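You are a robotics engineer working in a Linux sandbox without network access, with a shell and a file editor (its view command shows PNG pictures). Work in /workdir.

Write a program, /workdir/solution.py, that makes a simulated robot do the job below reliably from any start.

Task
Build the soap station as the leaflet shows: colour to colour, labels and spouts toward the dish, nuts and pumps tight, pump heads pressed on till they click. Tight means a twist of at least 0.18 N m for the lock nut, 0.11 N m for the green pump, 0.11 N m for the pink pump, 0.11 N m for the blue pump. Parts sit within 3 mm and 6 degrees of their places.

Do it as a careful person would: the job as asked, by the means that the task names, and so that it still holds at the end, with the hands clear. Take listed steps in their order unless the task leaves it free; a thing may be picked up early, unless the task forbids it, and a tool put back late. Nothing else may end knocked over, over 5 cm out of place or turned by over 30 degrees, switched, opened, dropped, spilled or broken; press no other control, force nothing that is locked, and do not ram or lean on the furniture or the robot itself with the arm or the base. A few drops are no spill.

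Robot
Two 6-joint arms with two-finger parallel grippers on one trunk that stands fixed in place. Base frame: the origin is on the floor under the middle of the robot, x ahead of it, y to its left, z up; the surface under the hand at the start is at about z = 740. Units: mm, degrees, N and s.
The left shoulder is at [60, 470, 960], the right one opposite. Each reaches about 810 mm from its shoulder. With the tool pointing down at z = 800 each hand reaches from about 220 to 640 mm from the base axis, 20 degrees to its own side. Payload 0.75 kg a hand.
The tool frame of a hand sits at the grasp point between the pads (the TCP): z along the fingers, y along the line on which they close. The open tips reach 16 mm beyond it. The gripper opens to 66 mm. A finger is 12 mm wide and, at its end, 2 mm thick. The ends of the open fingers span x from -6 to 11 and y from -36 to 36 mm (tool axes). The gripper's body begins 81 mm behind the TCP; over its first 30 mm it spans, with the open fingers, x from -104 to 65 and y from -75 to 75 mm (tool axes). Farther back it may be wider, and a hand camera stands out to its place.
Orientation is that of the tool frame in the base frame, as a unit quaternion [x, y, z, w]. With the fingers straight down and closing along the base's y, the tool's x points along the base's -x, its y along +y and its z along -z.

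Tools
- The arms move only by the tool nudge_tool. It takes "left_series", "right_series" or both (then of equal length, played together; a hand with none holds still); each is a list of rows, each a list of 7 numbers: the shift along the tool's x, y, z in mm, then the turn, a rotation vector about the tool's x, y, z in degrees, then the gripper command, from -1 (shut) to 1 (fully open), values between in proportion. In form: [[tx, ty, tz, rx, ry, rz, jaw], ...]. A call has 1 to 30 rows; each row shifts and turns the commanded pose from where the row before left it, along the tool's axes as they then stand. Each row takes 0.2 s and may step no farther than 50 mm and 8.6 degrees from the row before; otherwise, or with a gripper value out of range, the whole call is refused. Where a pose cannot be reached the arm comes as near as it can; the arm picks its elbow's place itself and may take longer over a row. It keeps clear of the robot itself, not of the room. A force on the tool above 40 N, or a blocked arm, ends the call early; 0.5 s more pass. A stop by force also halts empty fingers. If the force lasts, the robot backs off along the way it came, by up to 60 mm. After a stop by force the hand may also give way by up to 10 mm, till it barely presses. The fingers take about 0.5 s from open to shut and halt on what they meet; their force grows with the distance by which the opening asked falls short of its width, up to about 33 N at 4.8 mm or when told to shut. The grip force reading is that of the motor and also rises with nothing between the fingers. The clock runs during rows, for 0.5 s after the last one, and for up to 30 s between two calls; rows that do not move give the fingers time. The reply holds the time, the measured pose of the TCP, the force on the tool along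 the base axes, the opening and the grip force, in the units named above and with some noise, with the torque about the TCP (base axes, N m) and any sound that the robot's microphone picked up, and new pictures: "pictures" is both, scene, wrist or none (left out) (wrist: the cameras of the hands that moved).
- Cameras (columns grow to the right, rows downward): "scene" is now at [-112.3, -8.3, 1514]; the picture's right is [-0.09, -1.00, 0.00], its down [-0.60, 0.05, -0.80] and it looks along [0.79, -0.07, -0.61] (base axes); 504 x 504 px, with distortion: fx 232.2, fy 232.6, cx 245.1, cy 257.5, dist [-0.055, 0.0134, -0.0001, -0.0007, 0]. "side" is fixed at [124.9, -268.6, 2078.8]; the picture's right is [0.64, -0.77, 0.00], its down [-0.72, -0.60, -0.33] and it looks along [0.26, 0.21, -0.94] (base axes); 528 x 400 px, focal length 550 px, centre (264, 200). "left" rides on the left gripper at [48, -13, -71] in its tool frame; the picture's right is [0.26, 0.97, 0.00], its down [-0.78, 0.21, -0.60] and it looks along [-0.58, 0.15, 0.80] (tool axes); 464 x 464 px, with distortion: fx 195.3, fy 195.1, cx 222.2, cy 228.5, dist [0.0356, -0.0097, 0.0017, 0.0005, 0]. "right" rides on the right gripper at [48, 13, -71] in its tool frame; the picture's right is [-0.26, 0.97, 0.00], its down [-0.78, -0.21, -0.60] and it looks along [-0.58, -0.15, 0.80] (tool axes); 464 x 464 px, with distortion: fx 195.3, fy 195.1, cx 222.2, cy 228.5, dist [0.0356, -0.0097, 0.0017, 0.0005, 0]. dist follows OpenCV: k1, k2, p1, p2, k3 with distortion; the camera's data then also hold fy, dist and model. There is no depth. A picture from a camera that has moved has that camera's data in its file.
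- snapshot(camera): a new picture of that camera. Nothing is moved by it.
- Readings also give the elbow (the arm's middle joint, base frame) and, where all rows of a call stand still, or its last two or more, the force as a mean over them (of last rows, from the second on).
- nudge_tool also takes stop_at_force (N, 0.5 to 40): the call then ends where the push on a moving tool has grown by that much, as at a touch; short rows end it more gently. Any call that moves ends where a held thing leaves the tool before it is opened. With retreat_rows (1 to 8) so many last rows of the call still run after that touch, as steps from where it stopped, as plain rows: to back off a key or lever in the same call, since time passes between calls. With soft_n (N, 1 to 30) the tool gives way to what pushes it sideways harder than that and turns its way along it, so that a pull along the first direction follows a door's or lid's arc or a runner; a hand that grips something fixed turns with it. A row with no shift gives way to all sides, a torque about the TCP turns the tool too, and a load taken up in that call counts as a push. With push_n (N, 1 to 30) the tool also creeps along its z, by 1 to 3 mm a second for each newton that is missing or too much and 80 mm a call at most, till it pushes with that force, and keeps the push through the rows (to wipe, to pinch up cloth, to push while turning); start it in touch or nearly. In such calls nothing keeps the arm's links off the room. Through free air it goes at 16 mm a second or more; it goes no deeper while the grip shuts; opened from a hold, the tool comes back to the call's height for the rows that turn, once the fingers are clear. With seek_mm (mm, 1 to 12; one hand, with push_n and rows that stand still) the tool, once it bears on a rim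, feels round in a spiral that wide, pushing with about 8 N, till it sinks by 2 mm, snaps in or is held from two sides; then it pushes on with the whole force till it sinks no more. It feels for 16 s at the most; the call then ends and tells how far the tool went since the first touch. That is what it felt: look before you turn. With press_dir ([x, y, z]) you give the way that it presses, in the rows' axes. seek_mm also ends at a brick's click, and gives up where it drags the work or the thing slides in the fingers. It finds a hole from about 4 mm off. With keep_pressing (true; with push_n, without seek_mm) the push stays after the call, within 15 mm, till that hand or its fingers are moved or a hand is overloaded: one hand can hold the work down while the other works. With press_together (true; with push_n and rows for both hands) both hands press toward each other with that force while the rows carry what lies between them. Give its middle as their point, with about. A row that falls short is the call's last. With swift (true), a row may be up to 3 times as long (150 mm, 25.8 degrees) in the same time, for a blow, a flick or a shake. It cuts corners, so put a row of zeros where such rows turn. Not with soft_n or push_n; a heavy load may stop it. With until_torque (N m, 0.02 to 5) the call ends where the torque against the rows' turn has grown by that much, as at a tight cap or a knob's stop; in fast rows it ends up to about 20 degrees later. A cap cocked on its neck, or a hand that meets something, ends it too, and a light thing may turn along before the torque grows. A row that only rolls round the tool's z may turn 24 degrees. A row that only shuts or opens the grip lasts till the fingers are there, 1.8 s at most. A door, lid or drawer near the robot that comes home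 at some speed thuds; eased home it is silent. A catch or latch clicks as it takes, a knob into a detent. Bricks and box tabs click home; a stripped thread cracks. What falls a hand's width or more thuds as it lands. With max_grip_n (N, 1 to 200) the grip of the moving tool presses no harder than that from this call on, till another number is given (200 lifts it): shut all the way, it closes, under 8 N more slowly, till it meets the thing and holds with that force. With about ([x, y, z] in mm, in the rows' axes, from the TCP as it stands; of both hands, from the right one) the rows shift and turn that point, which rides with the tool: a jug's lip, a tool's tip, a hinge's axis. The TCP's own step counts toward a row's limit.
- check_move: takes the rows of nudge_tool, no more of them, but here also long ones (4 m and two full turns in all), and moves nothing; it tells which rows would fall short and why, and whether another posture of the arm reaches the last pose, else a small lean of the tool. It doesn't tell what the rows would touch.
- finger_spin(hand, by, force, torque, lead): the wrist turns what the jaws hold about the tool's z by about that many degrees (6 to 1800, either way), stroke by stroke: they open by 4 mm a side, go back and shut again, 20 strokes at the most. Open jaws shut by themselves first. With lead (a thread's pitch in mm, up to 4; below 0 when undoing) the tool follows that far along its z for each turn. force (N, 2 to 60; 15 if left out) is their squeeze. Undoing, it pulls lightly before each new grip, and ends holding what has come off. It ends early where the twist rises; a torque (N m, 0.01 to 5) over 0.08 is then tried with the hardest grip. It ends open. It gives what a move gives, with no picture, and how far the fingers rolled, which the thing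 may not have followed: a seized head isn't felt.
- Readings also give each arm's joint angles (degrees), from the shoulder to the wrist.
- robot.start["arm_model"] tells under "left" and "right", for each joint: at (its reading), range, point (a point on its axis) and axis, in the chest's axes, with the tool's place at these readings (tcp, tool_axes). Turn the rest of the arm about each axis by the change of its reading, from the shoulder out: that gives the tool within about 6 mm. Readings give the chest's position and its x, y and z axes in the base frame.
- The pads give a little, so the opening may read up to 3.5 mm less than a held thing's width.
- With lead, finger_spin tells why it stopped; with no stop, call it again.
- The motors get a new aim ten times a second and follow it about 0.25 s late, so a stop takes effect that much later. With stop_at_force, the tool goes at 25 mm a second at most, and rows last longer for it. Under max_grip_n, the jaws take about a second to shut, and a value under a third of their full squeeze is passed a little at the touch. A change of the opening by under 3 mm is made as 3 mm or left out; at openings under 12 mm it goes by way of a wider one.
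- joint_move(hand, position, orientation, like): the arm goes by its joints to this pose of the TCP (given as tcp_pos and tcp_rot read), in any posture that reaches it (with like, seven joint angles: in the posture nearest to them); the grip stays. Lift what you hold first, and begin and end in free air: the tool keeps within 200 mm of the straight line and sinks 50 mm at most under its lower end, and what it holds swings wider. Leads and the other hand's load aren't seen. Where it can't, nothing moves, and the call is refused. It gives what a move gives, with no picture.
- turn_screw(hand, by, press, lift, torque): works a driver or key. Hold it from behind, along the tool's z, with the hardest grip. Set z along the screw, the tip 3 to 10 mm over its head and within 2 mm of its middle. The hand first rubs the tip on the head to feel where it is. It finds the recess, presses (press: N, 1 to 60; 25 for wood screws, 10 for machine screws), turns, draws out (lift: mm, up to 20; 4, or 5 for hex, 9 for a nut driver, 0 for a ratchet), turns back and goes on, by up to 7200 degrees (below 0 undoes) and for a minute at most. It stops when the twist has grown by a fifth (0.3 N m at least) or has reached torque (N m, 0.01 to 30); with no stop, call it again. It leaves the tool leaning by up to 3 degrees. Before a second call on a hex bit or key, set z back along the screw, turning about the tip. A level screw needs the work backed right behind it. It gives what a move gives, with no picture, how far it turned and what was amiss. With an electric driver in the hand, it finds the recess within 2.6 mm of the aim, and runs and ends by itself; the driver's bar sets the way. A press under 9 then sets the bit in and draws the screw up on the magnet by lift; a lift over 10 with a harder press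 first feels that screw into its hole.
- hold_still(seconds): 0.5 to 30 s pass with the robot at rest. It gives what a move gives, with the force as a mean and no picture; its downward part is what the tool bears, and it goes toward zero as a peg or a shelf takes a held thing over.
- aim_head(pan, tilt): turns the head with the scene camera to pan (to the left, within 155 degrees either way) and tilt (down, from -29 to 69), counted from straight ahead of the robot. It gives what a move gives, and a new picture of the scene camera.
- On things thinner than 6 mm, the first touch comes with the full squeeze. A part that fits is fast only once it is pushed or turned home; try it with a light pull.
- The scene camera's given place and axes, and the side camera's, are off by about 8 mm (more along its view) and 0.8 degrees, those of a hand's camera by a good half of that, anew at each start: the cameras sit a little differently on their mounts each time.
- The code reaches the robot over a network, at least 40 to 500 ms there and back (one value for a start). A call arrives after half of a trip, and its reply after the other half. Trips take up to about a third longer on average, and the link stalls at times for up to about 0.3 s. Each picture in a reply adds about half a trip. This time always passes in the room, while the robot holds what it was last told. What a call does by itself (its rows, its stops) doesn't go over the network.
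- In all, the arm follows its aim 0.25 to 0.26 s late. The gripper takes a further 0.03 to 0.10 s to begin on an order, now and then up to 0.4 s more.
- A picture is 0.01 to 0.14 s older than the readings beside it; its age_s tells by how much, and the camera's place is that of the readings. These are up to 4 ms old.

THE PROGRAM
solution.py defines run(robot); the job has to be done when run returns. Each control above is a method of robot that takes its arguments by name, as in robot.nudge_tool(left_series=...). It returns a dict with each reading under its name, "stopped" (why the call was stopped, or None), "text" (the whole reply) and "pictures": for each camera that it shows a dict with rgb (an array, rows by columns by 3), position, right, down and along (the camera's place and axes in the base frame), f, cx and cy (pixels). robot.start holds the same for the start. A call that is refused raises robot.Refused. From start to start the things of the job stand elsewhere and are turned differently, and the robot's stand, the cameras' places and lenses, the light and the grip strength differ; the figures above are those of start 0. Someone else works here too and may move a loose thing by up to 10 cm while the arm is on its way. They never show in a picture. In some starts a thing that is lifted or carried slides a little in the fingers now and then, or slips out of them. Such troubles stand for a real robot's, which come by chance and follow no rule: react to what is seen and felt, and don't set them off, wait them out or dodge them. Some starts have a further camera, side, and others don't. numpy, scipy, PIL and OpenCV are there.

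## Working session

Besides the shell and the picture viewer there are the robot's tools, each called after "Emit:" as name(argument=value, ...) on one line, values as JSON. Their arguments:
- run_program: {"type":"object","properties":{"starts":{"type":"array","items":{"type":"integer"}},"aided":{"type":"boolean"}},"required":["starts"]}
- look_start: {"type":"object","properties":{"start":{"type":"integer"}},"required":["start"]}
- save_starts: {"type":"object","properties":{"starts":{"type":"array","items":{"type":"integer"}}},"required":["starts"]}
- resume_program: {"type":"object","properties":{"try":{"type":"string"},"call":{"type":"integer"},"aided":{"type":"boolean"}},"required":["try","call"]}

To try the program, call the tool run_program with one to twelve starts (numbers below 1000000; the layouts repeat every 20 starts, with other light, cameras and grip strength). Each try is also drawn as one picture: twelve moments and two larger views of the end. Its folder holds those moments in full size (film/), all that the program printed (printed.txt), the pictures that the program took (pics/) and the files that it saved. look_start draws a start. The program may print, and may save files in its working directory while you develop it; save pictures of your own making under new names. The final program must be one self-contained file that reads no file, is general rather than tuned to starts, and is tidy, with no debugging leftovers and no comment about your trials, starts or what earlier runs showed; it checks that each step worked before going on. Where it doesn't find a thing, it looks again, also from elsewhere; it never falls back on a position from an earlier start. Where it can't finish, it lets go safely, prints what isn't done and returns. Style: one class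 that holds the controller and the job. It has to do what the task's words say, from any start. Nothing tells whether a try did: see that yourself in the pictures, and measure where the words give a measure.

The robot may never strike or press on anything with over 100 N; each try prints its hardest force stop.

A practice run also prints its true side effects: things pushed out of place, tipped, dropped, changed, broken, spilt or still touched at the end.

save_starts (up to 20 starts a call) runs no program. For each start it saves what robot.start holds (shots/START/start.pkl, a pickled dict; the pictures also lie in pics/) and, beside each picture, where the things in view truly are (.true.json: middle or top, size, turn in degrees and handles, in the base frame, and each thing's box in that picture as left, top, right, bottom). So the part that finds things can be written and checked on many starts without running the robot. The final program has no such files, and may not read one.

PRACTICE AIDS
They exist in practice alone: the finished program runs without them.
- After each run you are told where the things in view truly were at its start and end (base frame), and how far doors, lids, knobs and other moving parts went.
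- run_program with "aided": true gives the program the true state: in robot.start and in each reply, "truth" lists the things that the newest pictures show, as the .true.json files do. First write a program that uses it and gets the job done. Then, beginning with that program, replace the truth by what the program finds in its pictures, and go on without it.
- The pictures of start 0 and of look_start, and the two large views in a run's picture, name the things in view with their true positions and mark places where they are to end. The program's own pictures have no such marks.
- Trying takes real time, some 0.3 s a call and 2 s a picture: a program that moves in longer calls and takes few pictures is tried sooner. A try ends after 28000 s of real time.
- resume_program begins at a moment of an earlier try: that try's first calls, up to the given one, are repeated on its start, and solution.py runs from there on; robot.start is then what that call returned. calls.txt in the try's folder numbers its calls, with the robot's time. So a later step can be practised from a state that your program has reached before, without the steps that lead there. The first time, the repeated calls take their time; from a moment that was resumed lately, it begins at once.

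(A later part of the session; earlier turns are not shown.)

```bash
cd /workdir && cat src/f_handle.py src/g_fasten.py
```

```text
    # ------------------------------------------------------------ choosing a grip

    def awkwardness(self, arm, tools, lift):
        """For an array of tool poses: how hard it is to be there and lift mm higher."""
        usable, cost = (np.abs(tools[..., 2, 1]) < 0.6) & (tools[..., 2, 2] < -0.6), np.full(tools.shape[:-2], np.inf)
        tools = tools[usable]
        cost[usable] = np.maximum(*(effort(self.joints_for(arm, shift(z=z) @ tools)) for z in (0, lift)))
        cost[usable] += 2.1 * (1 + tools[:, 2, 2]) + 3 * tools[:, 2, 1] ** 2
        return cost

    def hindrance(self, arm, tool, width, firm, loose=np.zeros((0, 3)), back=0):
        """How much firm and loose things are in the way of hand and arm at a tool pose; open fingers may brush loose ones."""
        q = self.joints_for(arm, tool)
        if any(self.clearance(arm, q, points, width + spare, 1, laden=False) < -0.5 for points, spare in ((firm, 5), (loose, -2))):
            return np.inf
        return max(crowding(tool, width, firm, -1, back), crowding(tool, width, loose, -6, back))

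    @staticmethod
    def dislike(thing, grip):
        """What a grip costs of itself, and for lying near those that have failed."""
        return grip.cost + 1.5 * sum(norm(grip.pose[:3, 3] - slip) < 15 for slip in thing.slips)

    @staticmethod
    def headroom(thing):
        """How high over its seat a thing is brought before it goes in."""
        return thing.kind.entry + 20 - thing.model.corners[:, 2].min()

    def plan(self, thing, start, goals, arms, choice=None):
        """The best arm, grip and goal for taking a thing from the start pose (None: the hand) to one of the goals."""
        kind, known = thing.kind, {}
        light = [other for other in self.things.values() if other.kind and other.parent is None and other is not thing]
        firm = self.obstacles(thing, *light)
        loose = np.vstack([np.zeros((0, 3))] + [place(other.pose, other.model.skin) for other in light])
        choice = choice or kind.grips
        poses, own = np.array([grip.pose for grip in choice]), np.array([self.dislike(thing, grip) for grip in choice])
        costs = np.array([own + (0 if start is None else self.awkwardness(arm, start @ poses, kind.lift))
                          + self.awkwardness(arm, np.array(goals)[:, None] @ poses, self.headroom(thing)) for arm in arms])
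        best = Record(cost=np.inf)
        for index in np.argsort(costs, None):
            a, s, g = np.unravel_index(index, costs.shape)
            cost = costs[a, s, g]
            if cost >= best.cost:
                break
            for tool in (pose @ poses[g] for pose in (start, goals[s]) if pose is not None):
                key = a, (tool.round(2) + 0.0).tobytes()
                if key not in known and cost < best.cost:
                    known[key] = self.hindrance(arms[a], tool, choice[g].width, firm, loose, choice[g].back)
                cost += known.get(key, 0)
            if cost < best.cost:
                best = Record(cost=cost, arm=arms[a], grip=choice[g], goal=goals[s])
        return best

    # ------------------------------------------------------------ taking and putting

    def miss(self, arm, goal):
        """How far the fingertips, or the foot of what they hold, lie to the side of where they would at goal."""
        points = np.array([(0, -20, TIP), (0, 20, TIP)])
        if arm.held:
            corners = arm.held.model.corners
            points = place(arm.held.pose, corners[corners[:, 2] < corners[:, 2].min() + 1])
        return norm((place(self.pose_of(arm), points) - place(goal, points))[:, :2], axis=1).max()

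    def trim(self, arm, goal, point):
        """The joint angles that take out a small error at a point of the tool with the wrist alone."""
        tool = self.pose_of(arm)
        there = shift(*-place(tool, point))
        motion = adjoint(there @ arm.base) @ jacobian(ORIGIN, arm.q + arm.offset)
        error = untwist(there @ goal @ inv(there @ tool))
        rows = np.diag([1, 1, 0, 0.3, 0.3, 1])
        return arm.q + np.r_[0, 0, 0, np.linalg.lstsq(rows @ motion[:, 3:], rows @ error, rcond=None)[0]]

    def steer(self, arm, goal, watch, point=TIP * Z, tolerance=0.6, tries=4, leeway=np.inf):
        """Brings the tool to goal(), which follows the estimate, looking at the watched things after each move.

        leeway is how far it may go sideways once it is down at the goal's height.
        """
        for _ in range(tries):
            if abs(self.pose_of(arm)[2, 3] - goal()[2, 3]) < 12 and self.miss(arm, goal()) > leeway:
                raise Trouble('the work has shifted under the hand')
            error = untwist(inv(self.pose_of(arm) @ shift(*point)) @ goal() @ shift(*point))
            if norm(error[:3]) > 2.5 or norm(error[3:]) > 1.5:
                self.slide(arm, goal(), 15)
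            view = self.follow(arm, [self.trim(arm, goal(), point)], look=True)
            fits = self.watch(view, *watch)
            if self.miss(arm, goal()) < tolerance:
                break
        return fits

    def lower(self, arm, depth, pace=6.0, push=None):
        """Goes straight down, and tells how far it fell short."""
        goal = shift(z=-depth) @ self.pose_of(arm)
        self.slide(arm, goal, pace, push=None if push is None else -push * Z)
        return self.pose_of(arm)[2, 3] - goal[2, 3]

    def grasp(self, arm, thing, grip):
        """Grips a thing where it is, and tells its pose in the hand."""
        def above(height):
            return withdrawn(self.pose_of(thing) @ grip.pose, height, grip.back)

        def height():
            return self.pose_of(arm)[2, 3] - above(0)[2, 3]

        tip, points = place(above(0), TIP * Z), self.obstacles()
        clear = grip.back or np.clip(points[norm((points - tip)[:, :2], axis=1) < 45, 2].max() - tip[2] + 8, 20, 90)
        arm.jaw = float(min((grip.width + 20) / 33 - 1, 1))
        view = self.travel(arm, above(clear + 25), look=True)
        if not self.see(view, thing, thing.least).good:
            raise Trouble(f'the {thing.name} is not where it was')
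        if not self.steer(arm, lambda: above(clear), [thing], tolerance=1.5)[0].good:
            raise Trouble(f'the {thing.name} has moved')
        spare = gap_to(self.obstacles(thing), hand_at(above(0), grip.width), 14)
        self.set_jaws(arm, grip.width + np.clip(1.3 * spare, 7, 18))
        self.steer(arm, lambda: above(0), [thing], tolerance=1.0, tries=2, leeway=9)
        if abs(height()) > 1:
            self.lower(arm, height())
        self.set_jaws(arm, 0)
        note('gripped', thing.name, arm.width, 'of', grip.width, untwist(inv(self.pose_of(arm)) @ above(0)))
        if not -4.5 < arm.width - grip.width < 2:
            thing.slips.append(grip.pose[:3, 3])
            raise Trouble(f'the {thing.name} is not in the fingers')
        slip = untwist(inv(self.pose_of(arm)) @ above(0)) * (1, 0, 1, 0, 1, 0)
        return twist(slip) @ inv(grip.pose)

    def take(self, arm, thing, grip):
        held, thing.origin = self.grasp(arm, thing, grip), self.pose_of(thing)
        self.assume(thing, arm, held, (0.5, 0.3, 0.4, 0.6, 0.8, 1.2), grip.pose)
        self.loosen(arm.slot[:6], 0.05)
        arm.held, arm.span = thing, arm.width
        if not self.see(self.lift(arm), thing).good:
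            self.see(self.rise(arm, 40, look=True), thing)

    def lift(self, arm):
        """Raises the held thing from its place, first drawing it out from under whatever lies over it."""
        thing, tool = arm.held, self.pose_of(arm)
        points = self.obstacles(thing)

        def room(aside):
            way = [aside * share + 8 * Z for share in (0.3, 0.6, 1)] + [aside + z * Z for z in np.linspace(25, thing.kind.lift, 5)]
            postures = self.joints_for(arm, np.array([shift(*move) @ tool for move in way]))
            gaps = [self.clearance(arm, q, points, arm.width, 14) for q in postures]
            return min(gaps) + np.mean(gaps) - norm(aside) / 100 - effort(postures).max()

        if self.pose_of(thing)[2, 2] < 0.7:
            aside = max([ORIGIN] + [heading(yaw) * far for far in (30, 50, 75) for yaw in range(0, 360, 20)], key=room)
            note('lift', aside, room(aside))
            self.slide(arm, shift(*0.3 * aside + 8 * Z) @ tool, 6)
            tool = shift(*aside) @ tool
            self.slide(arm, shift(z=8) @ tool, 10)
        return self.slide(arm, shift(z=thing.kind.lift) @ tool, 12, look=True)

    def release(self, arm, thing, parent, pose, sigmas):
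        """Opens the fingers and draws the hand up, clear of the thing."""
        self.assume(thing, parent, pose, sigmas)
        arm.held = None
        self.set_jaws(arm, arm.width + 12)
        return self.slide(arm, shift(z=40) @ self.pose_of(arm), 12, look=True)

    def sink(self, arm, goal, point, depth):
        """One step down that may meet something, the wrist first taking out the sideways error."""
        trimmed = self.trim(arm, goal, point)
        below = self.tool_at(arm, trimmed)
        below[2, 3] = self.pose_of(arm)[2, 3] - depth
        self.follow(arm, [trimmed, *self.line(arm, self.tool_at(arm, trimmed), below, 3)], push=ORIGIN)

    def seek(self, arm):
        """Lets the hand feel round for the opening."""
        down = [float(v) for v in inv(self.pose_of(arm))[:3, :3] @ -Z]
        self.play(arm, [arm.aim], may_stop=True, push_n=5, seek_mm=4, press_dir=down)
        arm.aim = arm.q
        self.relax(arm)

    def insert(self, arm, above, watch):
        """Sets the held thing into its opening; above(height) is the tool's pose with it that high over its seat.

        Where it catches, it is drawn back a little and tried again somewhat to the side.
        """
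        thing, kind = arm.held, arm.held.kind
        foot, hover, inside = thing.pose[:3, 3], kind.entry + 5, max(kind.entry - 9, (kind.entry + 3 * kind.rest) / 4)

        def offset():
            return place(self.pose_of(arm), foot) - place(above(0), foot)

        for attempt in range(4 if kind.seeks else 8):
            aside, stalls = shift(*heading(137 * attempt) * 0.8 * np.sqrt(attempt % 5)), 0
            self.steer(arm, lambda: aside @ above(hover), [*watch, thing], foot, tries=3)
            note('hover', self.off_seat(thing))
            while stalls < 3 and offset()[2] > inside:
                before = offset()[2]
                self.sink(arm, aside @ above(before), foot, 3.5)
                stalls += before - offset()[2] < 1.2
                note('sunk', self.off_seat(thing))
            for sought in range(kind.seeks + 1):
                before, leeway = offset()[2], 1.5 * (sought > 0) * (not kind.rest)
                if sought:
                    self.seek(arm)
                    note('sought', self.off_seat(thing))
                if offset()[2] <= max(inside + 1, kind.home) + leeway:
                    self.slide(arm, shift(*offset()[:2]) @ above(min(kind.rest, offset()[2])), 5, push=-2 * Z)
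                    note('down', self.off_seat(thing))
                if offset()[2] <= kind.home + leeway:
                    return
                if sought and before - offset()[2] < 1:
                    break
            level = offset()[2]
            hover, inside = min(level if attempt % 3 < 2 else np.inf, kind.entry) + 5, min(inside, max(level - 4, kind.home))
            self.slide(arm, above(hover + 3), 6)
        raise Trouble(f'the {thing.name} does not go in')
    # ------------------------------------------------------------ screwing and pressing

    def accesses(self, points, action):
        """The ways in which the fingertips may come down on each of these points, tilted away from a shoulder."""
        most, usual = (6, 3) if action == 'screw' else (30, 15)
        for arm, tilt in itertools.product(self.arms, np.linspace(0, most, 5)):
            outward = np.tile(np.eye(4), (len(points), 1, 1))
            outward[:, :3, :3] = Rotation.from_rotvec(np.outer(bearing((points - arm.shoulder).T) * RAD, Z)).as_matrix()
            outward[:, :3, 3] = points
            tools = outward @ pointing(ORIGIN, 0, tilt) @ shift(z=-TIP)
            yield Record(arm=arm, tilt=tilt, tools=tools, cost=self.awkwardness(arm, tools, 10) + (tilt / usual) ** 2)

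    def access(self, point, action):
        """The best arm for working down on a point, and its tool's pose, told from that point."""
        way = min(self.accesses(point[None], action), key=lambda way: way.cost[0])
        if way.cost[0] == np.inf:
            raise Trouble('no arm reaches that far')
        self.make_room(way.arm)
        return way.arm, shift(*-point) @ way.tools[0]

    def roll(self, arm, angle, step=24.0, look=False, **options):
        """Turns the last joint alone; tells the torque that it then bears, and whether it was stopped."""
        count, aim = int(abs(angle) / step) + 1, arm.aim + angle * np.eye(6)[5]
        view = self.nudge(arm, [[0, 0, 0, 0, 0, float(angle / count), arm.jaw]] * count, look, **options)
        torque = -np.dot(self.reply[arm.name + '_ft_torque'], self.tcp(self.reply, arm.name)[:3, 2])
        stopped, arm.aim = self.reply['stopped'], arm.q if self.reply['stopped'] else aim
        if stopped:
            view = self.play(arm, [np.r_[aim[:5], arm.q[5]]], look)
        note('roll', arm.q[5].round(1), 'torque %.3f' % torque, arm.width)
        return Record(torque=torque * np.sign(angle), stopped=stopped, view=view)

    def screw(self, thing):
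        """Runs a nut or pump down its thread by strokes of the wrist, and tightens it."""
        stand, kind = self.things['stand'], thing.kind
        arm, tool = self.access(place(self.pose_of(stand), (*thing.seat[:2, 3], BAR_TOP)), 'screw')
        width, watch, frictions = kind.grips[0].width, [stand, self.things['bar'], thing], [0.11]
        push, met = 0, thing.turned > 0.8 * kind.travel

        def goal(height=0.0):
            axis = place(self.pose_of(stand), (*thing.pose[:2, 3], BAR_TOP + 13))
            pose = shift(*axis + height * Z) @ tool @ shift(z=8.5 - 0.25 * angle_between(tool[:3, 2], -Z))
            return pose @ turn(Z, -STROKE / 2 - self.joints_for(arm, pose)[5]) @ shift(x=-1)

        arm.jaw = (width + 13) / 33 - 1
        self.watch(self.travel(arm, goal(55), look=True), *watch)
        self.steer(arm, lambda: goal(32), watch, tolerance=1.5)
        for stroke in range(14):
            self.steer(arm, goal, watch, 8 * Z, tolerance=1.0, tries=3, leeway=9)
            self.level(arm, goal()[2, 3])
            self.set_jaws(arm, 0)
            note('stroke', stroke, arm.name, 'left', self.off_seat(thing)[:3], untwist(inv(goal()) @ self.pose_of(arm)), arm.width)
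            if abs(arm.width - width + 1) > 3:
                raise Trouble(f'the {thing.name} is not in the fingers')
            load = max(push, 2 * (thing.turned < 200))
            if load:
                self.lower(arm, 1, 3, load)
            yaw, thing.twist = yaw_of(self.pose_of(stand)), 0.0
            if met:
                self.tighten(arm, thing, np.mean(frictions))
            if thing.twist < 0.5 * kind.twist and arm.width > 15:
                met = self.run_down(arm, thing, frictions)
                if met:
                    self.tighten(arm, thing, np.mean(frictions))
            if load:
                self.relax(arm)
            self.set_jaws(arm, width + 13)
            self.loosen(thing.slot, (0, 0, 1.5, 0, 0, 0))
            thing.pose[2, 3] = thing.seat[2, 3] + kind.rest * max(1 - thing.turned / kind.travel, 0) * (thing.twist < 0.5 * kind.twist)
            if self.tight(thing):
                self.watch(self.slide(arm, shift(z=40) @ self.pose_of(arm), 12, look=True), *watch)
                return
            if self.pose_of(arm)[2, 3] < goal(1)[2, 3]:
                self.slide(arm, shift(z=goal(3)[2, 3] - self.pose_of(arm)[2, 3]) @ self.pose_of(arm), 6)
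            back = self.roll(arm, -STROKE / 2 - arm.q[5], look=True)
            frictions.append(back.torque)
            self.watch(back.view, stand)
            if abs(wrap(yaw_of(self.pose_of(stand)) - yaw)) > 4:
                push = min(push + 5, 10)
        raise Trouble(f'the {thing.name} does not get tight')

    def run_down(self, arm, thing, frictions):
        """One stroke, slow and watched where the thread may end; tells whether it met more than the wrist's frictions."""
        stand = self.things['stand']
        yaw = yaw_of(self.pose_of(stand))
        while arm.q[5] < STROKE / 2 - 30:
            free, left, before = 0.8 * thing.kind.travel - thing.turned, STROKE / 2 - arm.q[5], arm.q[5]
            if free > 60:
                turned = self.roll(arm, min(free, left), 24, until_torque=0.07)
            else:
                turned = self.roll(arm, min(75, left), 10, look=True, until_torque=0.07)
                if not self.see(turned.view, stand).good or abs(wrap(yaw_of(self.pose_of(stand)) - yaw)) > 4:
                    turned.stopped = True
            thing.turned += arm.q[5] - before
            if turned.stopped or turned.torque > np.mean(frictions) + 0.12:
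                return True
            frictions.append(turned.torque - THREAD_DRAG)
        return False

    def tighten(self, arm, thing, friction):
        """Turns on by small steps while the twist rises, until it has clearly passed the one asked for."""
        twists = []
        while len(twists) < 12 and thing.twist <= thing.kind.twist + 0.04 and arm.q[5] < JOINT_HIGH[5] and arm.width > 15:
            twists.append(self.roll(arm, 2.5).torque - friction)
            surely = max(sum(twists[-count:]) / count - 2 * TORQUE_NOISE / np.sqrt(count) for count in (1, 2, 3))
            thing.twist = max(thing.twist, surely if surely > 0.06 else 0)
            if len(twists) >= 5 and surely < 0.02:
                break
        note('twist', thing.name, thing.twist)

    @staticmethod
    def tight(thing):
        return thing.twist > thing.kind.twist + 0.02

    def level(self, arm, height):
        """Brings the tool to within a little of a height."""
        for _ in range(3):
            excess = self.pose_of(arm)[2, 3] - height
            if -1.5 < excess < 2.5:
                break
            self.lower(arm, excess - 0.5)

    def bear_down(self, arm, thing, clicks):
        """Pushes down ever harder until more than so many clicks have been heard."""
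        aim = arm.aim
        for force in range(4, 33, 4):
            if self.clicks > clicks or self.reply['stopped']:
                break
            self.play(arm, [aim + self.strain(arm, arm.q, -share * Z) for share in (force - 2, force)], may_stop=True)
            note('press', force, place(inv(self.pose_of(self.things['stand'])), place(self.pose_of(arm), TIP * Z)), self.reply[arm.name + '_force'])
        self.relax(arm)
        thing.clicked = self.clicks > clicks

    def press(self, thing, again):
        """Presses a head onto its pump with the shut fingers, until it clicks or, if pressed again, is found to be home."""
        stand = self.things['stand']
        watch = stand, self.things['bar'], thing

        def top():
            return place(self.pose_of(thing), thing.model.corners[:, 2].max() * Z)

        arm, tool = self.access(top(), 'press')
        arm.jaw = -1.0
        self.watch(self.travel(arm, shift(*top() + 30 * Z) @ tool, look=True), *watch)
        self.steer(arm, lambda: shift(*top() + 5 * Z) @ tool, watch, tolerance=1.0)
        clicks = self.clicks
        self.lower(arm, place(self.pose_of(arm), TIP * Z)[2] - top()[2], 3, 2)
        self.bear_down(arm, thing, clicks)
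        rise = place(self.pose_of(arm), TIP * Z)[2] - place(self.pose_of(stand) @ thing.seat, thing.model.corners)[:, 2].max()
        thing.clicked |= again and rise < 0.5 * thing.kind.rest
        if thing.clicked:
            thing.pose[2, 3] = thing.seat[2, 3]
        self.watch(self.slide(arm, shift(z=30) @ self.pose_of(arm), 8, look=True), *watch)
        if not thing.clicked:
            raise Trouble(f'the {thing.name} does not click')

    def align(self, thing):
        """Turns a head on its pump so that its spout points to the dish."""
        stand = self.things['stand']
        way = self.plan(thing, self.pose_of(thing), [self.pose_of(stand) @ thing.seat], self.arms)
        if way.cost == np.inf:
            raise Trouble(f'the {thing.name} cannot be gripped')
        self.make_room(way.arm)
        self.grasp(way.arm, thing, way.grip)
        axis, back = shift(*self.pose_of(thing)[:3, 3]), turn(Z, -yaw_of(thing.pose))
        self.slide(way.arm, axis @ back @ inv(axis) @ self.pose_of(way.arm), 4)
        self.watch(self.release(way.arm, thing, stand, thing.pose @ back, thing.kind.play), stand, thing)
        note('aligned', self.off_seat(thing))
```

```bash
cd /workdir && cat src/g_stand.py src/g_survey.py
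```

```text
    # ------------------------------------------------------------ bringing the stand within reach

    def on_stand(self):
        return [thing for thing in self.things.values() if thing.parent is self.things['stand']]

    def free_for_stand(self, poses, gap):
        """Which of these poses leave the stand on the table between the trays, and gap mm from everything."""
        stand = self.things['stand']
        points = np.unique((self.obstacles(stand, *self.on_stand())[:, :2] / 4).round(), axis=0) * 4
        free = []
        for pose in poses:
            near = points[(np.abs(points - pose[:2, 3]) < 150).all(1)]
            outside = np.abs((near - pose[:2, 3]) @ pose[:2, :2]) - STAND_HALF
            free.append((outside.max(1) > gap).all() and pose[0, 3] - np.abs(pose[0, :2]) @ STAND_HALF > self.front)
        return np.array(free)

    def stand_places(self):
        low, high = sorted(tray.pose[1, 3] for tray in self.trays)
        poses = np.array([upright(self.front + depth + np.abs(heading(yaw)[:2]) @ STAND_HALF, y, TABLE, yaw)
                          for yaw in range(0, 360, 15) for depth in (10, 28, 50, 75, 105, 140) for y in np.arange(low + 180, high - 180, 9)])
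        return poses[self.free_for_stand(poses, 9)]

    def foresee(self, step):
        """For each grip: how hard it will be for each arm to take a step's thing, and how crowded its seat will be."""
        thing, stand = self.things[step.name], self.things['stand']
        steps = list(itertools.takewhile(lambda other: other is not step, itertools.chain(*self.panels)))
        built = np.vstack([stand.model.skin] + [place(other.seat, model_of(other.name).skin) for other in steps if other.action == 'put'])
        others = self.obstacles(thing, stand, *(self.things[other.name] for other in steps))
        tools = self.pose_of(thing) @ np.array([grip.pose for grip in thing.kind.grips])
        taking = np.array([[grip.cost for grip in thing.kind.grips] + self.awkwardness(arm, tools, thing.kind.lift) for arm in self.arms])
        others = others[norm(others - self.pose_of(thing)[:3, 3], axis=1) < 250]
        for g in np.flatnonzero(taking.min(0) < 7):
            taking[:, g] += crowding(tools[g], thing.kind.grips[g].width, others)
        seats = [step.seat @ turn(Z, yaw) for yaw in ((0, 180) if thing.model.period == 180 else (0,))]
        putting = [(g, seat @ grip.pose, crowding(seat @ grip.pose, grip.width, built))
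                   for g, grip in enumerate(thing.kind.grips) for seat in seats if abs(grip.tilt) <= 50]
        return Record(tools=tools, taking=taking, putting=[way for way in putting if way[2] < np.inf])

    def reach_costs(self, step, poses):
        """How hard a step is with the stand at each of these poses, its posts and bottles in the way of the hand."""
        if step.action != 'put':
            return np.min([way.cost for way in self.accesses((poses @ step.seat)[:, :3, 3], step.action)], 0)
        thing, step.outlook = self.things[step.name], step.outlook or self.foresee(step)
        tilts = np.array([grip.tilt for grip in thing.kind.grips])
        row = np.array([(x, ROW, z, 1) for x in np.linspace(*POSTS, 5) for z in (60, 90, 119)])
        row, costs = (poses @ row.T)[:, :3].transpose(0, 2, 1).reshape(-1, 3), np.full(len(poses), np.inf)
        for arm, reach in zip(self.arms, step.outlook.taking):
            taking = np.tile(reach[:, None], len(poses))
            for g in np.flatnonzero(reach < 7):
                gap = distances(PALM.planes, place(inv(step.outlook.tools[g]), row)).reshape(len(poses), -1).min(1)
                taking[g] += np.where(gap < 8, np.inf, 2 * (gap < 14))
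            if thing.model.period == 0:
                taking = np.array([taking[tilts == tilt].min(0) for tilt in tilts])
            if thing.model.size < 70:
                taking = np.minimum(taking, step.detour)
            for g, tool, crowded in step.outlook.putting:
                if taking[g].min() <= step.detour:
                    costs = np.minimum(costs, taking[g] + crowded + self.awkwardness(arm, poses @ tool, self.headroom(thing)))
        return costs

    def best_place(self, steps):
        """Where the stand should be for the first of these steps; None: here.

        It is to be moved seldom and early, and to be turned little once the bottles are in.
        """
        poses = np.array([self.pose_of(self.things['stand']), *self.places])
        extra = 0.3 * (poses[:, 0, 3] - np.abs(poses[:, 0, :2]) @ STAND_HALF < self.front + 20)
        extra[1:] += np.where(self.free_for_stand(self.places, 6), 0.05, np.inf)
        yaws = bearing(poses[:, :2, 0].T)
        turns, total, moves = np.abs(wrap(yaws[:, None] - yaws)), np.zeros(len(poses)), np.zeros((len(poses), 1))
        light = [step for panel in self.panels[:2] for step in panel] + self.panels[2][:1]
        for later, step in enumerate(reversed(steps)):
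            if step.costs is None:
                step.outlook = None
                step.costs = self.reach_costs(step, self.places)
            costs = np.r_[self.reach_costs(step, poses[:1]), step.costs]
            for pose in step.stuck:
                costs[norm((poses - pose)[:, :2] @ (120, 0, 0, 1), axis=1) < 35] = np.inf
            total = np.minimum(costs, 1000) + extra + (moves + total).min(1)
            moves = (6 + turns / 100 if any(step is other for other in light) else 10 + turns / 8) - 0.05 * later
            np.fill_diagonal(moves, 0)
        best = (moves[0] + total).argmin()
        return poses[best] if best else None

    def stand_routes(self, start, goal):
        """The clearest ways for the stand, each as an array of poses, that turn it where there is room for it."""
        middle, turning = np.mean([tray.pose[1, 3] for tray in self.trays]), wrap(yaw_of(goal) - yaw_of(start))
        bends = [[(self.front + depth, middle + aside, share) for share in (0, 1)] for depth in (110, 138, 165) for aside in (0, -15, 15)]
        routes = []
        for bend, angle in itertools.product([[], *bends], [turning, turning - 360 * np.sign(turning)][:1 + (abs(turning) > 140)]):
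            stops = np.array([(*start[:2, 3], 0), *bend, (*goal[:2, 3], 1)]) * (1, 1, angle) + (0, 0, yaw_of(start))
            ways = [np.linspace(a, b, int(norm((b - a) / (6, 6, 3))) + 2)[1:] for a, b in zip(stops, stops[1:])]
            routes.append(np.array([upright(x, y, TABLE, yaw) for x, y, yaw in np.vstack(ways)]))
        blocked = [np.sum(~self.free_for_stand(route, 4)) for route in routes]
        return [route for route, count in zip(routes, blocked) if count == min(blocked)]

    def plan_shift(self, goal):
        """The best arm, grip and way for dragging the stand toward a pose, as far as the arm can follow well bent."""
        stand, options = self.things['stand'], []
        start, points, others = self.pose_of(stand), self.obstacles(), self.obstacles(stand, *self.on_stand())
        bottles = [thing for thing in self.on_stand() if thing.kind is KINDS['bottle']]
        choice = STAND_GRIPS + [grip for bottle in bottles for grip in grips(43.7, 74, LENGTHWISE, bottle.pose[:2, 3], cost=1.5)]
        routes = self.stand_routes(start, goal)

        def strains(arm, tools):
            return self.awkwardness(arm, tools, 10) + (np.maximum(66 - self.joints_for(arm, tools)[:, 2], 0) / 7) ** 2

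        for arm, grip in itertools.product(self.arms, choice):
            first = strains(arm, np.array([start @ grip.pose]))[0]
            if first < 10:
                first += self.hindrance(arm, start @ grip.pose, grip.width, points)
            for route in routes if first < 10 else ():
                costs = np.maximum.accumulate(strains(arm, route @ grip.pose))
                count = np.sum(costs < max(6, first + 0.5))
                if count:
                    cost = self.dislike(stand, grip) + max(first, costs[count - 1])
                    cost += 0.03 * count + 0.3 * (len(route) - count) + 4 * (count < len(route))
                    options.append(Record(cost=cost, arm=arm, grip=grip, route=route[:count]))
        for way in sorted(options, key=lambda way: way.cost):
            postures = self.joints_for(way.arm, way.route[::-5] @ way.grip.pose)
            if all(self.clearance(way.arm, q, others, way.grip.width + 8, limit=4) >= 4 for q in postures):
                return way
        raise Trouble('the stand cannot be moved')

    def haul(self, arm, hold, poses, friction):
        """Slides the gripped stand through these poses, pulling against its friction (N); tells how far it then lags."""
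        def feet():
            return place(self.pose_of(arm) @ inv(hold), STAND_FEET)

        loads, track = [], [feet(), *(place(pose, STAND_FEET) for pose in poses)]
        for pose, before, after in zip(poses, track, track[1:]):
            ways = unit((after - before) * (1, 1, 0))
            forces = (friction * ways - 1.5 * Z) / 4
            loads.append((forces.sum(0), np.cross(after - (pose @ hold)[:3, 3], friction / 4 * ways).sum(0)))
        self.follow(arm, self.joints_for(arm, poses @ hold), loads=loads, may_stop=True)
        note('hauled', round(friction, 1), untwist(inv(poses[-1]) @ self.pose_of(arm) @ inv(hold)), arm.q[2].round(), arm.width, self.reply[arm.name + '_force'])
        return ((track[-1] - feet()) * ways).sum(1).mean()

    def shift_stand(self, goal):
        """Drags the stand toward a pose, as far as one grip allows."""
        stand, way = self.things['stand'], self.plan_shift(goal)
        arm, friction = way.arm, 3.5
        note('drag', arm.name, way.grip.tilt, way.grip.width, way.grip.pose[:2, 3], len(way.route), untwist(self.pose_of(stand)), untwist(way.route[-1]), untwist(goal))
        self.make_room(arm)
        hold, span = inv(self.grasp(arm, stand, way.grip)), arm.width
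        for poses in np.array_split(way.route, len(way.route) // 8 + 1) + [way.route[-1:]] * 3:
            if apart(self.pose_of(arm) @ inv(hold), way.route[-1]) < 5:
                break
            friction = np.clip(friction + 0.1 * self.haul(arm, hold, poses, friction), 1, 8)
            if self.reply['stopped'] or abs(arm.width - span) > 4:
                stand.slips.append(way.grip.pose[:3, 3])
                break
        end = self.pose_of(arm) @ inv(hold)
        self.assume(stand, None, upright(*end[:2, 3], TABLE, yaw_of(end)), (4, 4, 0.3, 0.1, 0.1, 3))
        self.relax(arm)
        self.set_jaws(arm, arm.width + 12 * (arm.width > 5))
        self.see(self.rise(arm, 70, look=True), stand)
        self.inspect(stand)
        note('dragged', untwist(self.pose_of(stand)))
    # ------------------------------------------------------------ looking round

    def look_round(self, arm, target, count, distances=(250, 330)):
        """Yields pictures of a point, taken from well-spread places and with the wrist in many postures."""
        points, postures, marks = self.obstacles(arm.held), [], []
        for _ in range(600):
            yaw, tilt, lean = bearing(target - arm.shoulder) + self.rng.uniform(-160, 160), *self.rng.uniform((-25, -22), (35, 22))
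            tool = self.viewpoint(arm, target, self.rng.uniform(*distances), yaw, tilt, lean)
            q = self.joints_for(arm, tool)
            if effort(q) < 2.5 and self.clearance(arm, q, points, 66, 25) >= 25:
                postures.append(q)
                marks.append(np.r_[place(tool, arm.mount[:3, 3]) / 60, q[3:] / (40, 40, 120)])
            if len(postures) >= 12 * count:
                break
        chosen, gaps = [], -np.array([effort(q) for q in postures])
        while len(chosen) < min(count, len(postures)):
            chosen.append(gaps.argmax())
            gaps = norm(np.array(marks)[:, None] - np.array(marks)[chosen], axis=2).min(1)
        arm.jaw = arm.jaw if arm.held else 1.0
        for q in sorted((postures[k] for k in chosen), key=lambda q: -q[5] * np.sign(arm.q[5])):
            yield self.travel(arm, self.tool_at(arm, q), look=True)

    def nearest_arm(self, point):
        arm = min(self.arms, key=lambda arm: norm(point - arm.shoulder))
        self.make_room(arm)
        return arm

    def posed(self, views):
        """The hands' pictures, each with its camera's pose as it is now estimated."""
        for view in views:
            view.pose = self.tool_at(view.arm, view.q) @ view.arm.mount
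        return views

    @staticmethod
    def within(tray, point):
        return (np.abs(place(inv(tray.pose), point)[:2]) < (130, 110)).all()

    def floor_at(self, point):
        return TRAY_FLOOR if any(self.within(tray, point) for tray in self.trays) else TABLE

    def move_tray(self, tray, pose):
        """Takes a tray to be at a new pose; if it has clearly been pushed, what lies in it has gone along."""
        move = min((pose @ turn(Z, yaw) @ inv(tray.pose) for yaw in range(0, 360, tray.model.period)), key=lambda move: abs(yaw_of(move)))
        pushed = norm(place(move @ tray.pose, tray.model.corners) - place(tray.pose, tray.model.corners), axis=1).max() > 10
        inside = [thing for thing in self.things.values() if thing.parent is None and self.within(tray, thing.pose[:3, 3])]
        for thing in inside if pushed else [tray]:
            thing.pose = move @ thing.pose

    def check_trays(self, views):
        """Measures anew each tray that shows well in these pictures, once the work has begun."""
        for tray in self.trays if views and self.panels else ():
            fit = self.locate(tray.name, self.posed(views), tray.pose[:3, 3], 30, 3)
            if fit.share > 0.65 and fit.count > 200:
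                self.move_tray(tray, fit.pose)

    def locate(self, name, views, centre, radius, cell=2, tries=4, raised=0):
        """The best fit of a thing to these pictures, within radius of centre and lying so much above the floor."""
        model, kind, fits = model_of(name), kind_of(name), []
        floor = (TRAY_FLOOR if kind else TABLE) + raised
        others = self.bodies(self.things.get(name), *(arm.held for arm in self.arms))
        solids = [body for body in others if kind and all(body[0] is not tray.model for tray in self.trays)]

        def vacant(pose):
            return gap_to(np.vstack([place(pose, model.skin[::3]), place(pose, model.centre)]), solids, 0) > -4

        def attempt(seed, rest):
            fit = fit_views(views, model, seed, (1.5 * cell, 1.5 * cell, 2, 0.5, 0.5, 4), others)
            rise = fit.pose[2, 3] - rest[2, 3] - floor
            if vacant(fit.pose):
                fits.append(Record(**vars(fit), rest=rest, score=fit.share * min(fit.count * cell / 120, 1) - 0.004 * abs(rise)))

        for rest in kind.poses if kind else [np.eye(4)]:
            seeds = likely_poses(views, model, shift(z=floor) @ rest, centre, radius, cell)
            for seed in itertools.islice(filter(vacant, seeds), tries):
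                attempt(seed, rest)
        if not fits:
            return Record(share=0.0, count=0)
        best = max(fits, key=lambda fit: fit.score)
        for along in (-9, -4.5, 4.5, 9) if model.size > 60 else ():
            attempt(best.pose @ shift(along), best.rest)
        best = max(fits, key=lambda fit: fit.score)
        note('locate', name, 'share %.2f n %d' % (best.share, best.count), untwist(best.pose), raised)
        leaning = fit_freely(views, model, best.pose, others) if kind else best
        if leaning.share > best.share + 0.07 and vacant(leaning.pose):
            best = leaning
        if raised or best is leaning and kind:
            return Record(pose=best.pose, share=best.share, count=best.count, sigmas=(2, 2, 2, 2, 2, 2))
        flat = upright(*best.pose[:2, 3], self.floor_at(best.pose[:3, 3]) if kind else TABLE, yaw_of(best.pose @ inv(best.rest)))
        return Record(pose=flat @ best.rest, share=best.share, count=best.count, sigmas=(2.5, 2.5, 0.5, 0.3, 0.3, 2))

    def search(self, name, centre, views=()):
        """Finds a thing in these pictures, else in new ones, taken round centre and then ever farther from it."""
        kind, stand = kind_of(name), self.things['stand'].pose[:3, 3]
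        cell, least = (2, kind.plain) if kind else (3, 0.55)
        spots = [centre] * (1 + bool(views)) + [centre + 190 * heading(angle) for angle in (90, -90, 180, 0, 135, -135, 45, -45)]
        for spot in spots:
            spot = np.r_[spot[:2], TABLE + 25]
            views = self.posed(views or list(self.look_round(self.nearest_arm(spot), spot, 5, (270, 330))))
            self.check_trays(views)
            fits = [self.locate(name, views, spot, 170, cell)] if views else []
            if fits and kind and name in self.things and fits[0].share < least + 0.15 and norm(spot - stand) < 220:
                fits += [self.locate(name, views, stand, 130, raised=raised) for raised in STAND_LEVELS]
            fit = max((fit for fit in fits if fit.count > 60), key=lambda fit: fit.share, default=None)
            if fit and fit.share > least:
                thing = self.add_thing(name, fit.pose, fit.sigmas)
                if name.endswith('bottle'):
                    self.find_label(thing, views)
                return thing
            views = ()
        raise Trouble(f'the {name} is not to be found')

    def labels(self, bottle, views):
        """For each of a bottle's four faces, how much speaks for its bearing the label."""
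        hue, pose = HUE[bottle.name.split()[0]], self.pose_of(bottle)
        return np.array([label_evidence(self.posed(views), pose @ turn(Z, yaw), hue, self.bodies(bottle)) for yaw in range(0, 360, 90)])

    def find_label(self, bottle, views):
        """Turns the estimate of a bottle so that its front is the face with the label."""
        evidence, centre = self.labels(bottle, views), place(self.pose_of(bottle), bottle.model.centre)
        for _ in range(3):
            if np.diff(np.sort(evidence))[-1] < 0.6:
                evidence += self.labels(bottle, list(self.look_round(self.nearest_arm(centre), centre, 3)))
        note('label', bottle.name, evidence)
        self.assume(bottle, bottle.parent, bottle.pose @ turn(Z, 90 * evidence.argmax()), (2, 2, 1, 0.5, 0.5, 2))

    def inspect(self, thing):
        """Makes sure of where a thing is, and searches for it if it is not where it was."""
        centre, views, seen = place(self.pose_of(thing), thing.model.centre), [], 0
        for view in self.look_round(self.nearest_arm(centre), centre, 5, (220, 300)):
            views.append(view)
            fit = self.see(view, thing, 0.5 if thing.kind else 0.6)
            seen += fit.good
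            if seen >= 2 and 2 * seen > len(views):
                self.check_trays(views)
                return
        self.search(thing.name, centre, views)

    def find_stand(self):
        """Finds the stand, the colours of its pockets and the leaflet with the head's camera."""
        hues = np.array([HUE[colour][:3] for colour in COLOURS])
        for pan, tilt in ((0, 50), (15, 42), (-15, 42), (0, 58), (35, 50), (-35, 50)):
            self.read(self.robot.aim_head(pan=pan, tilt=tilt))
            view = make_view(self.reply['pictures']['scene'])
            stand = self.locate('stand', [view], (480, 8 * pan), 400, 4, 12)
            if stand.share < 0.55:
                continue
            floors = [(x + along, ROW + across, 25) for x in POCKETS for along in (-9, 0, 9) for across in (-13, 0, 13)]
            colours = lookup(blurred(view, 0.7), pixels(view, place(inv(view.pose) @ stand.pose, floors)).reshape(3, 9, 2))
            tints = np.percentile(colours @ hues.T, 80, axis=1)
            order = max(itertools.permutations(range(3)), key=lambda order: tints[range(3), order].sum())
            leaflet = self.locate('leaflet', [view], stand.pose[:2, 3] + (250, 0), 200, 8)
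            if tints[range(3), order].min() > 0.4 and leaflet.share > 0.35:
                self.pockets = {COLOURS[k]: x for k, x in zip(order, POCKETS)}
                self.add_thing('leaflet', leaflet.pose @ shift(x=-25), np.zeros(6))
                return self.add_thing('stand', stand.pose, (12, 12, 0.3, 0.1, 0.1, 1.5))
        raise Trouble('the stand is not to be found')

    def calibrate(self, arm):
        """Measures an arm's errors in pictures of the stand and of its fingers, and returns the pictures."""
        for _ in range(3):
            stand, views, seen = self.things['stand'], [], 0
            for view in self.look_round(arm, place(stand.pose, 22 * Z), 6, (265, 330)):
                seen += self.see(view, stand, 0.65, fixed=True).good
                views.append(view)
            if seen >= 4:
                break
            self.park(arm)
            self.find_stand()
        for view in views[:4]:
            self.see_fingers(view)
        for view in views:
            self.cover(view)
        return views

    def survey(self):
        """Measures the arms' errors, and finds the stand, the trays and the parts."""
        for arm in self.arms:
            self.park(arm)
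        stand, sides = self.find_stand(), []
        for arm in self.arms:
            self.make_room(arm)
            views = self.calibrate(arm)
            spot = stand.pose[:3, 3] + (0, 275 * arm.side, 22)
            for view in self.look_round(arm, spot, 5, (265, 330)):
                self.see(view, stand, 0.65, fixed=True)
                views.append(view)
            sides.append(Record(spot=spot, views=views, near=views[-5:]))
        self.find_parts(sides)

    def find_parts(self, sides):
        everything = self.posed([view for side in sides for view in side.views])
        leaflet = self.things['leaflet']
        fit = self.locate('leaflet', everything[::2], leaflet.pose[:2, 3], 70, 4)
        if fit.share > 0.5:
            leaflet.pose = fit.pose
        sides.sort(key=lambda side: -self.locate('bottle tray', side.near, side.spot, 120, 3).share)
        contents = [f'{colour} {part}' for part in ('bottle', 'head', 'pump') for colour in COLOURS], ['bar', 'dish', 'grid', 'nut 1', 'nut 2']
        for side, name, parts in zip(sides, ('bottle tray', 'parts tray'), contents):
            self.trays.append(self.search(name, side.spot, side.near))
            for part in parts:
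                self.search(part, self.trays[-1].pose[:3, 3], side.near)
        for colour in COLOURS:
            self.find_label(self.things[colour + ' bottle'], sides[0].views)
        if self.things['bar'].pose[2, 3] > TRAY_FLOOR + 8:
            self.add_thing('supports', self.things['bar'].pose, np.zeros(6))
        self.unexplored, self.front = 0, self.find_front(everything)

    def find_front(self, views):
        """How far ahead the table begins: at the plainest straight line that runs past the trays' near sides."""
        x, y = np.mean([tray.pose[:2, 3] for tray in self.trays], 0)
        xs, strength = x - np.arange(150.0, 200), np.zeros(50)
        spots = np.array([(ahead, y + aside, TABLE) for ahead in xs for aside in range(-250, 250, 5)])
        for view in views:
            seen = place(inv(view.pose), spots)
            clear = in_sight(view, seen, []).reshape(len(xs), -1).all(0)
            colours = lookup(view.rgb, pixels(view, seen).reshape(len(xs), -1, 2))[:, clear]
            strength += norm(np.gradient(colours.sum(1), axis=0), axis=1)
        return xs[strength.argmax()]
```

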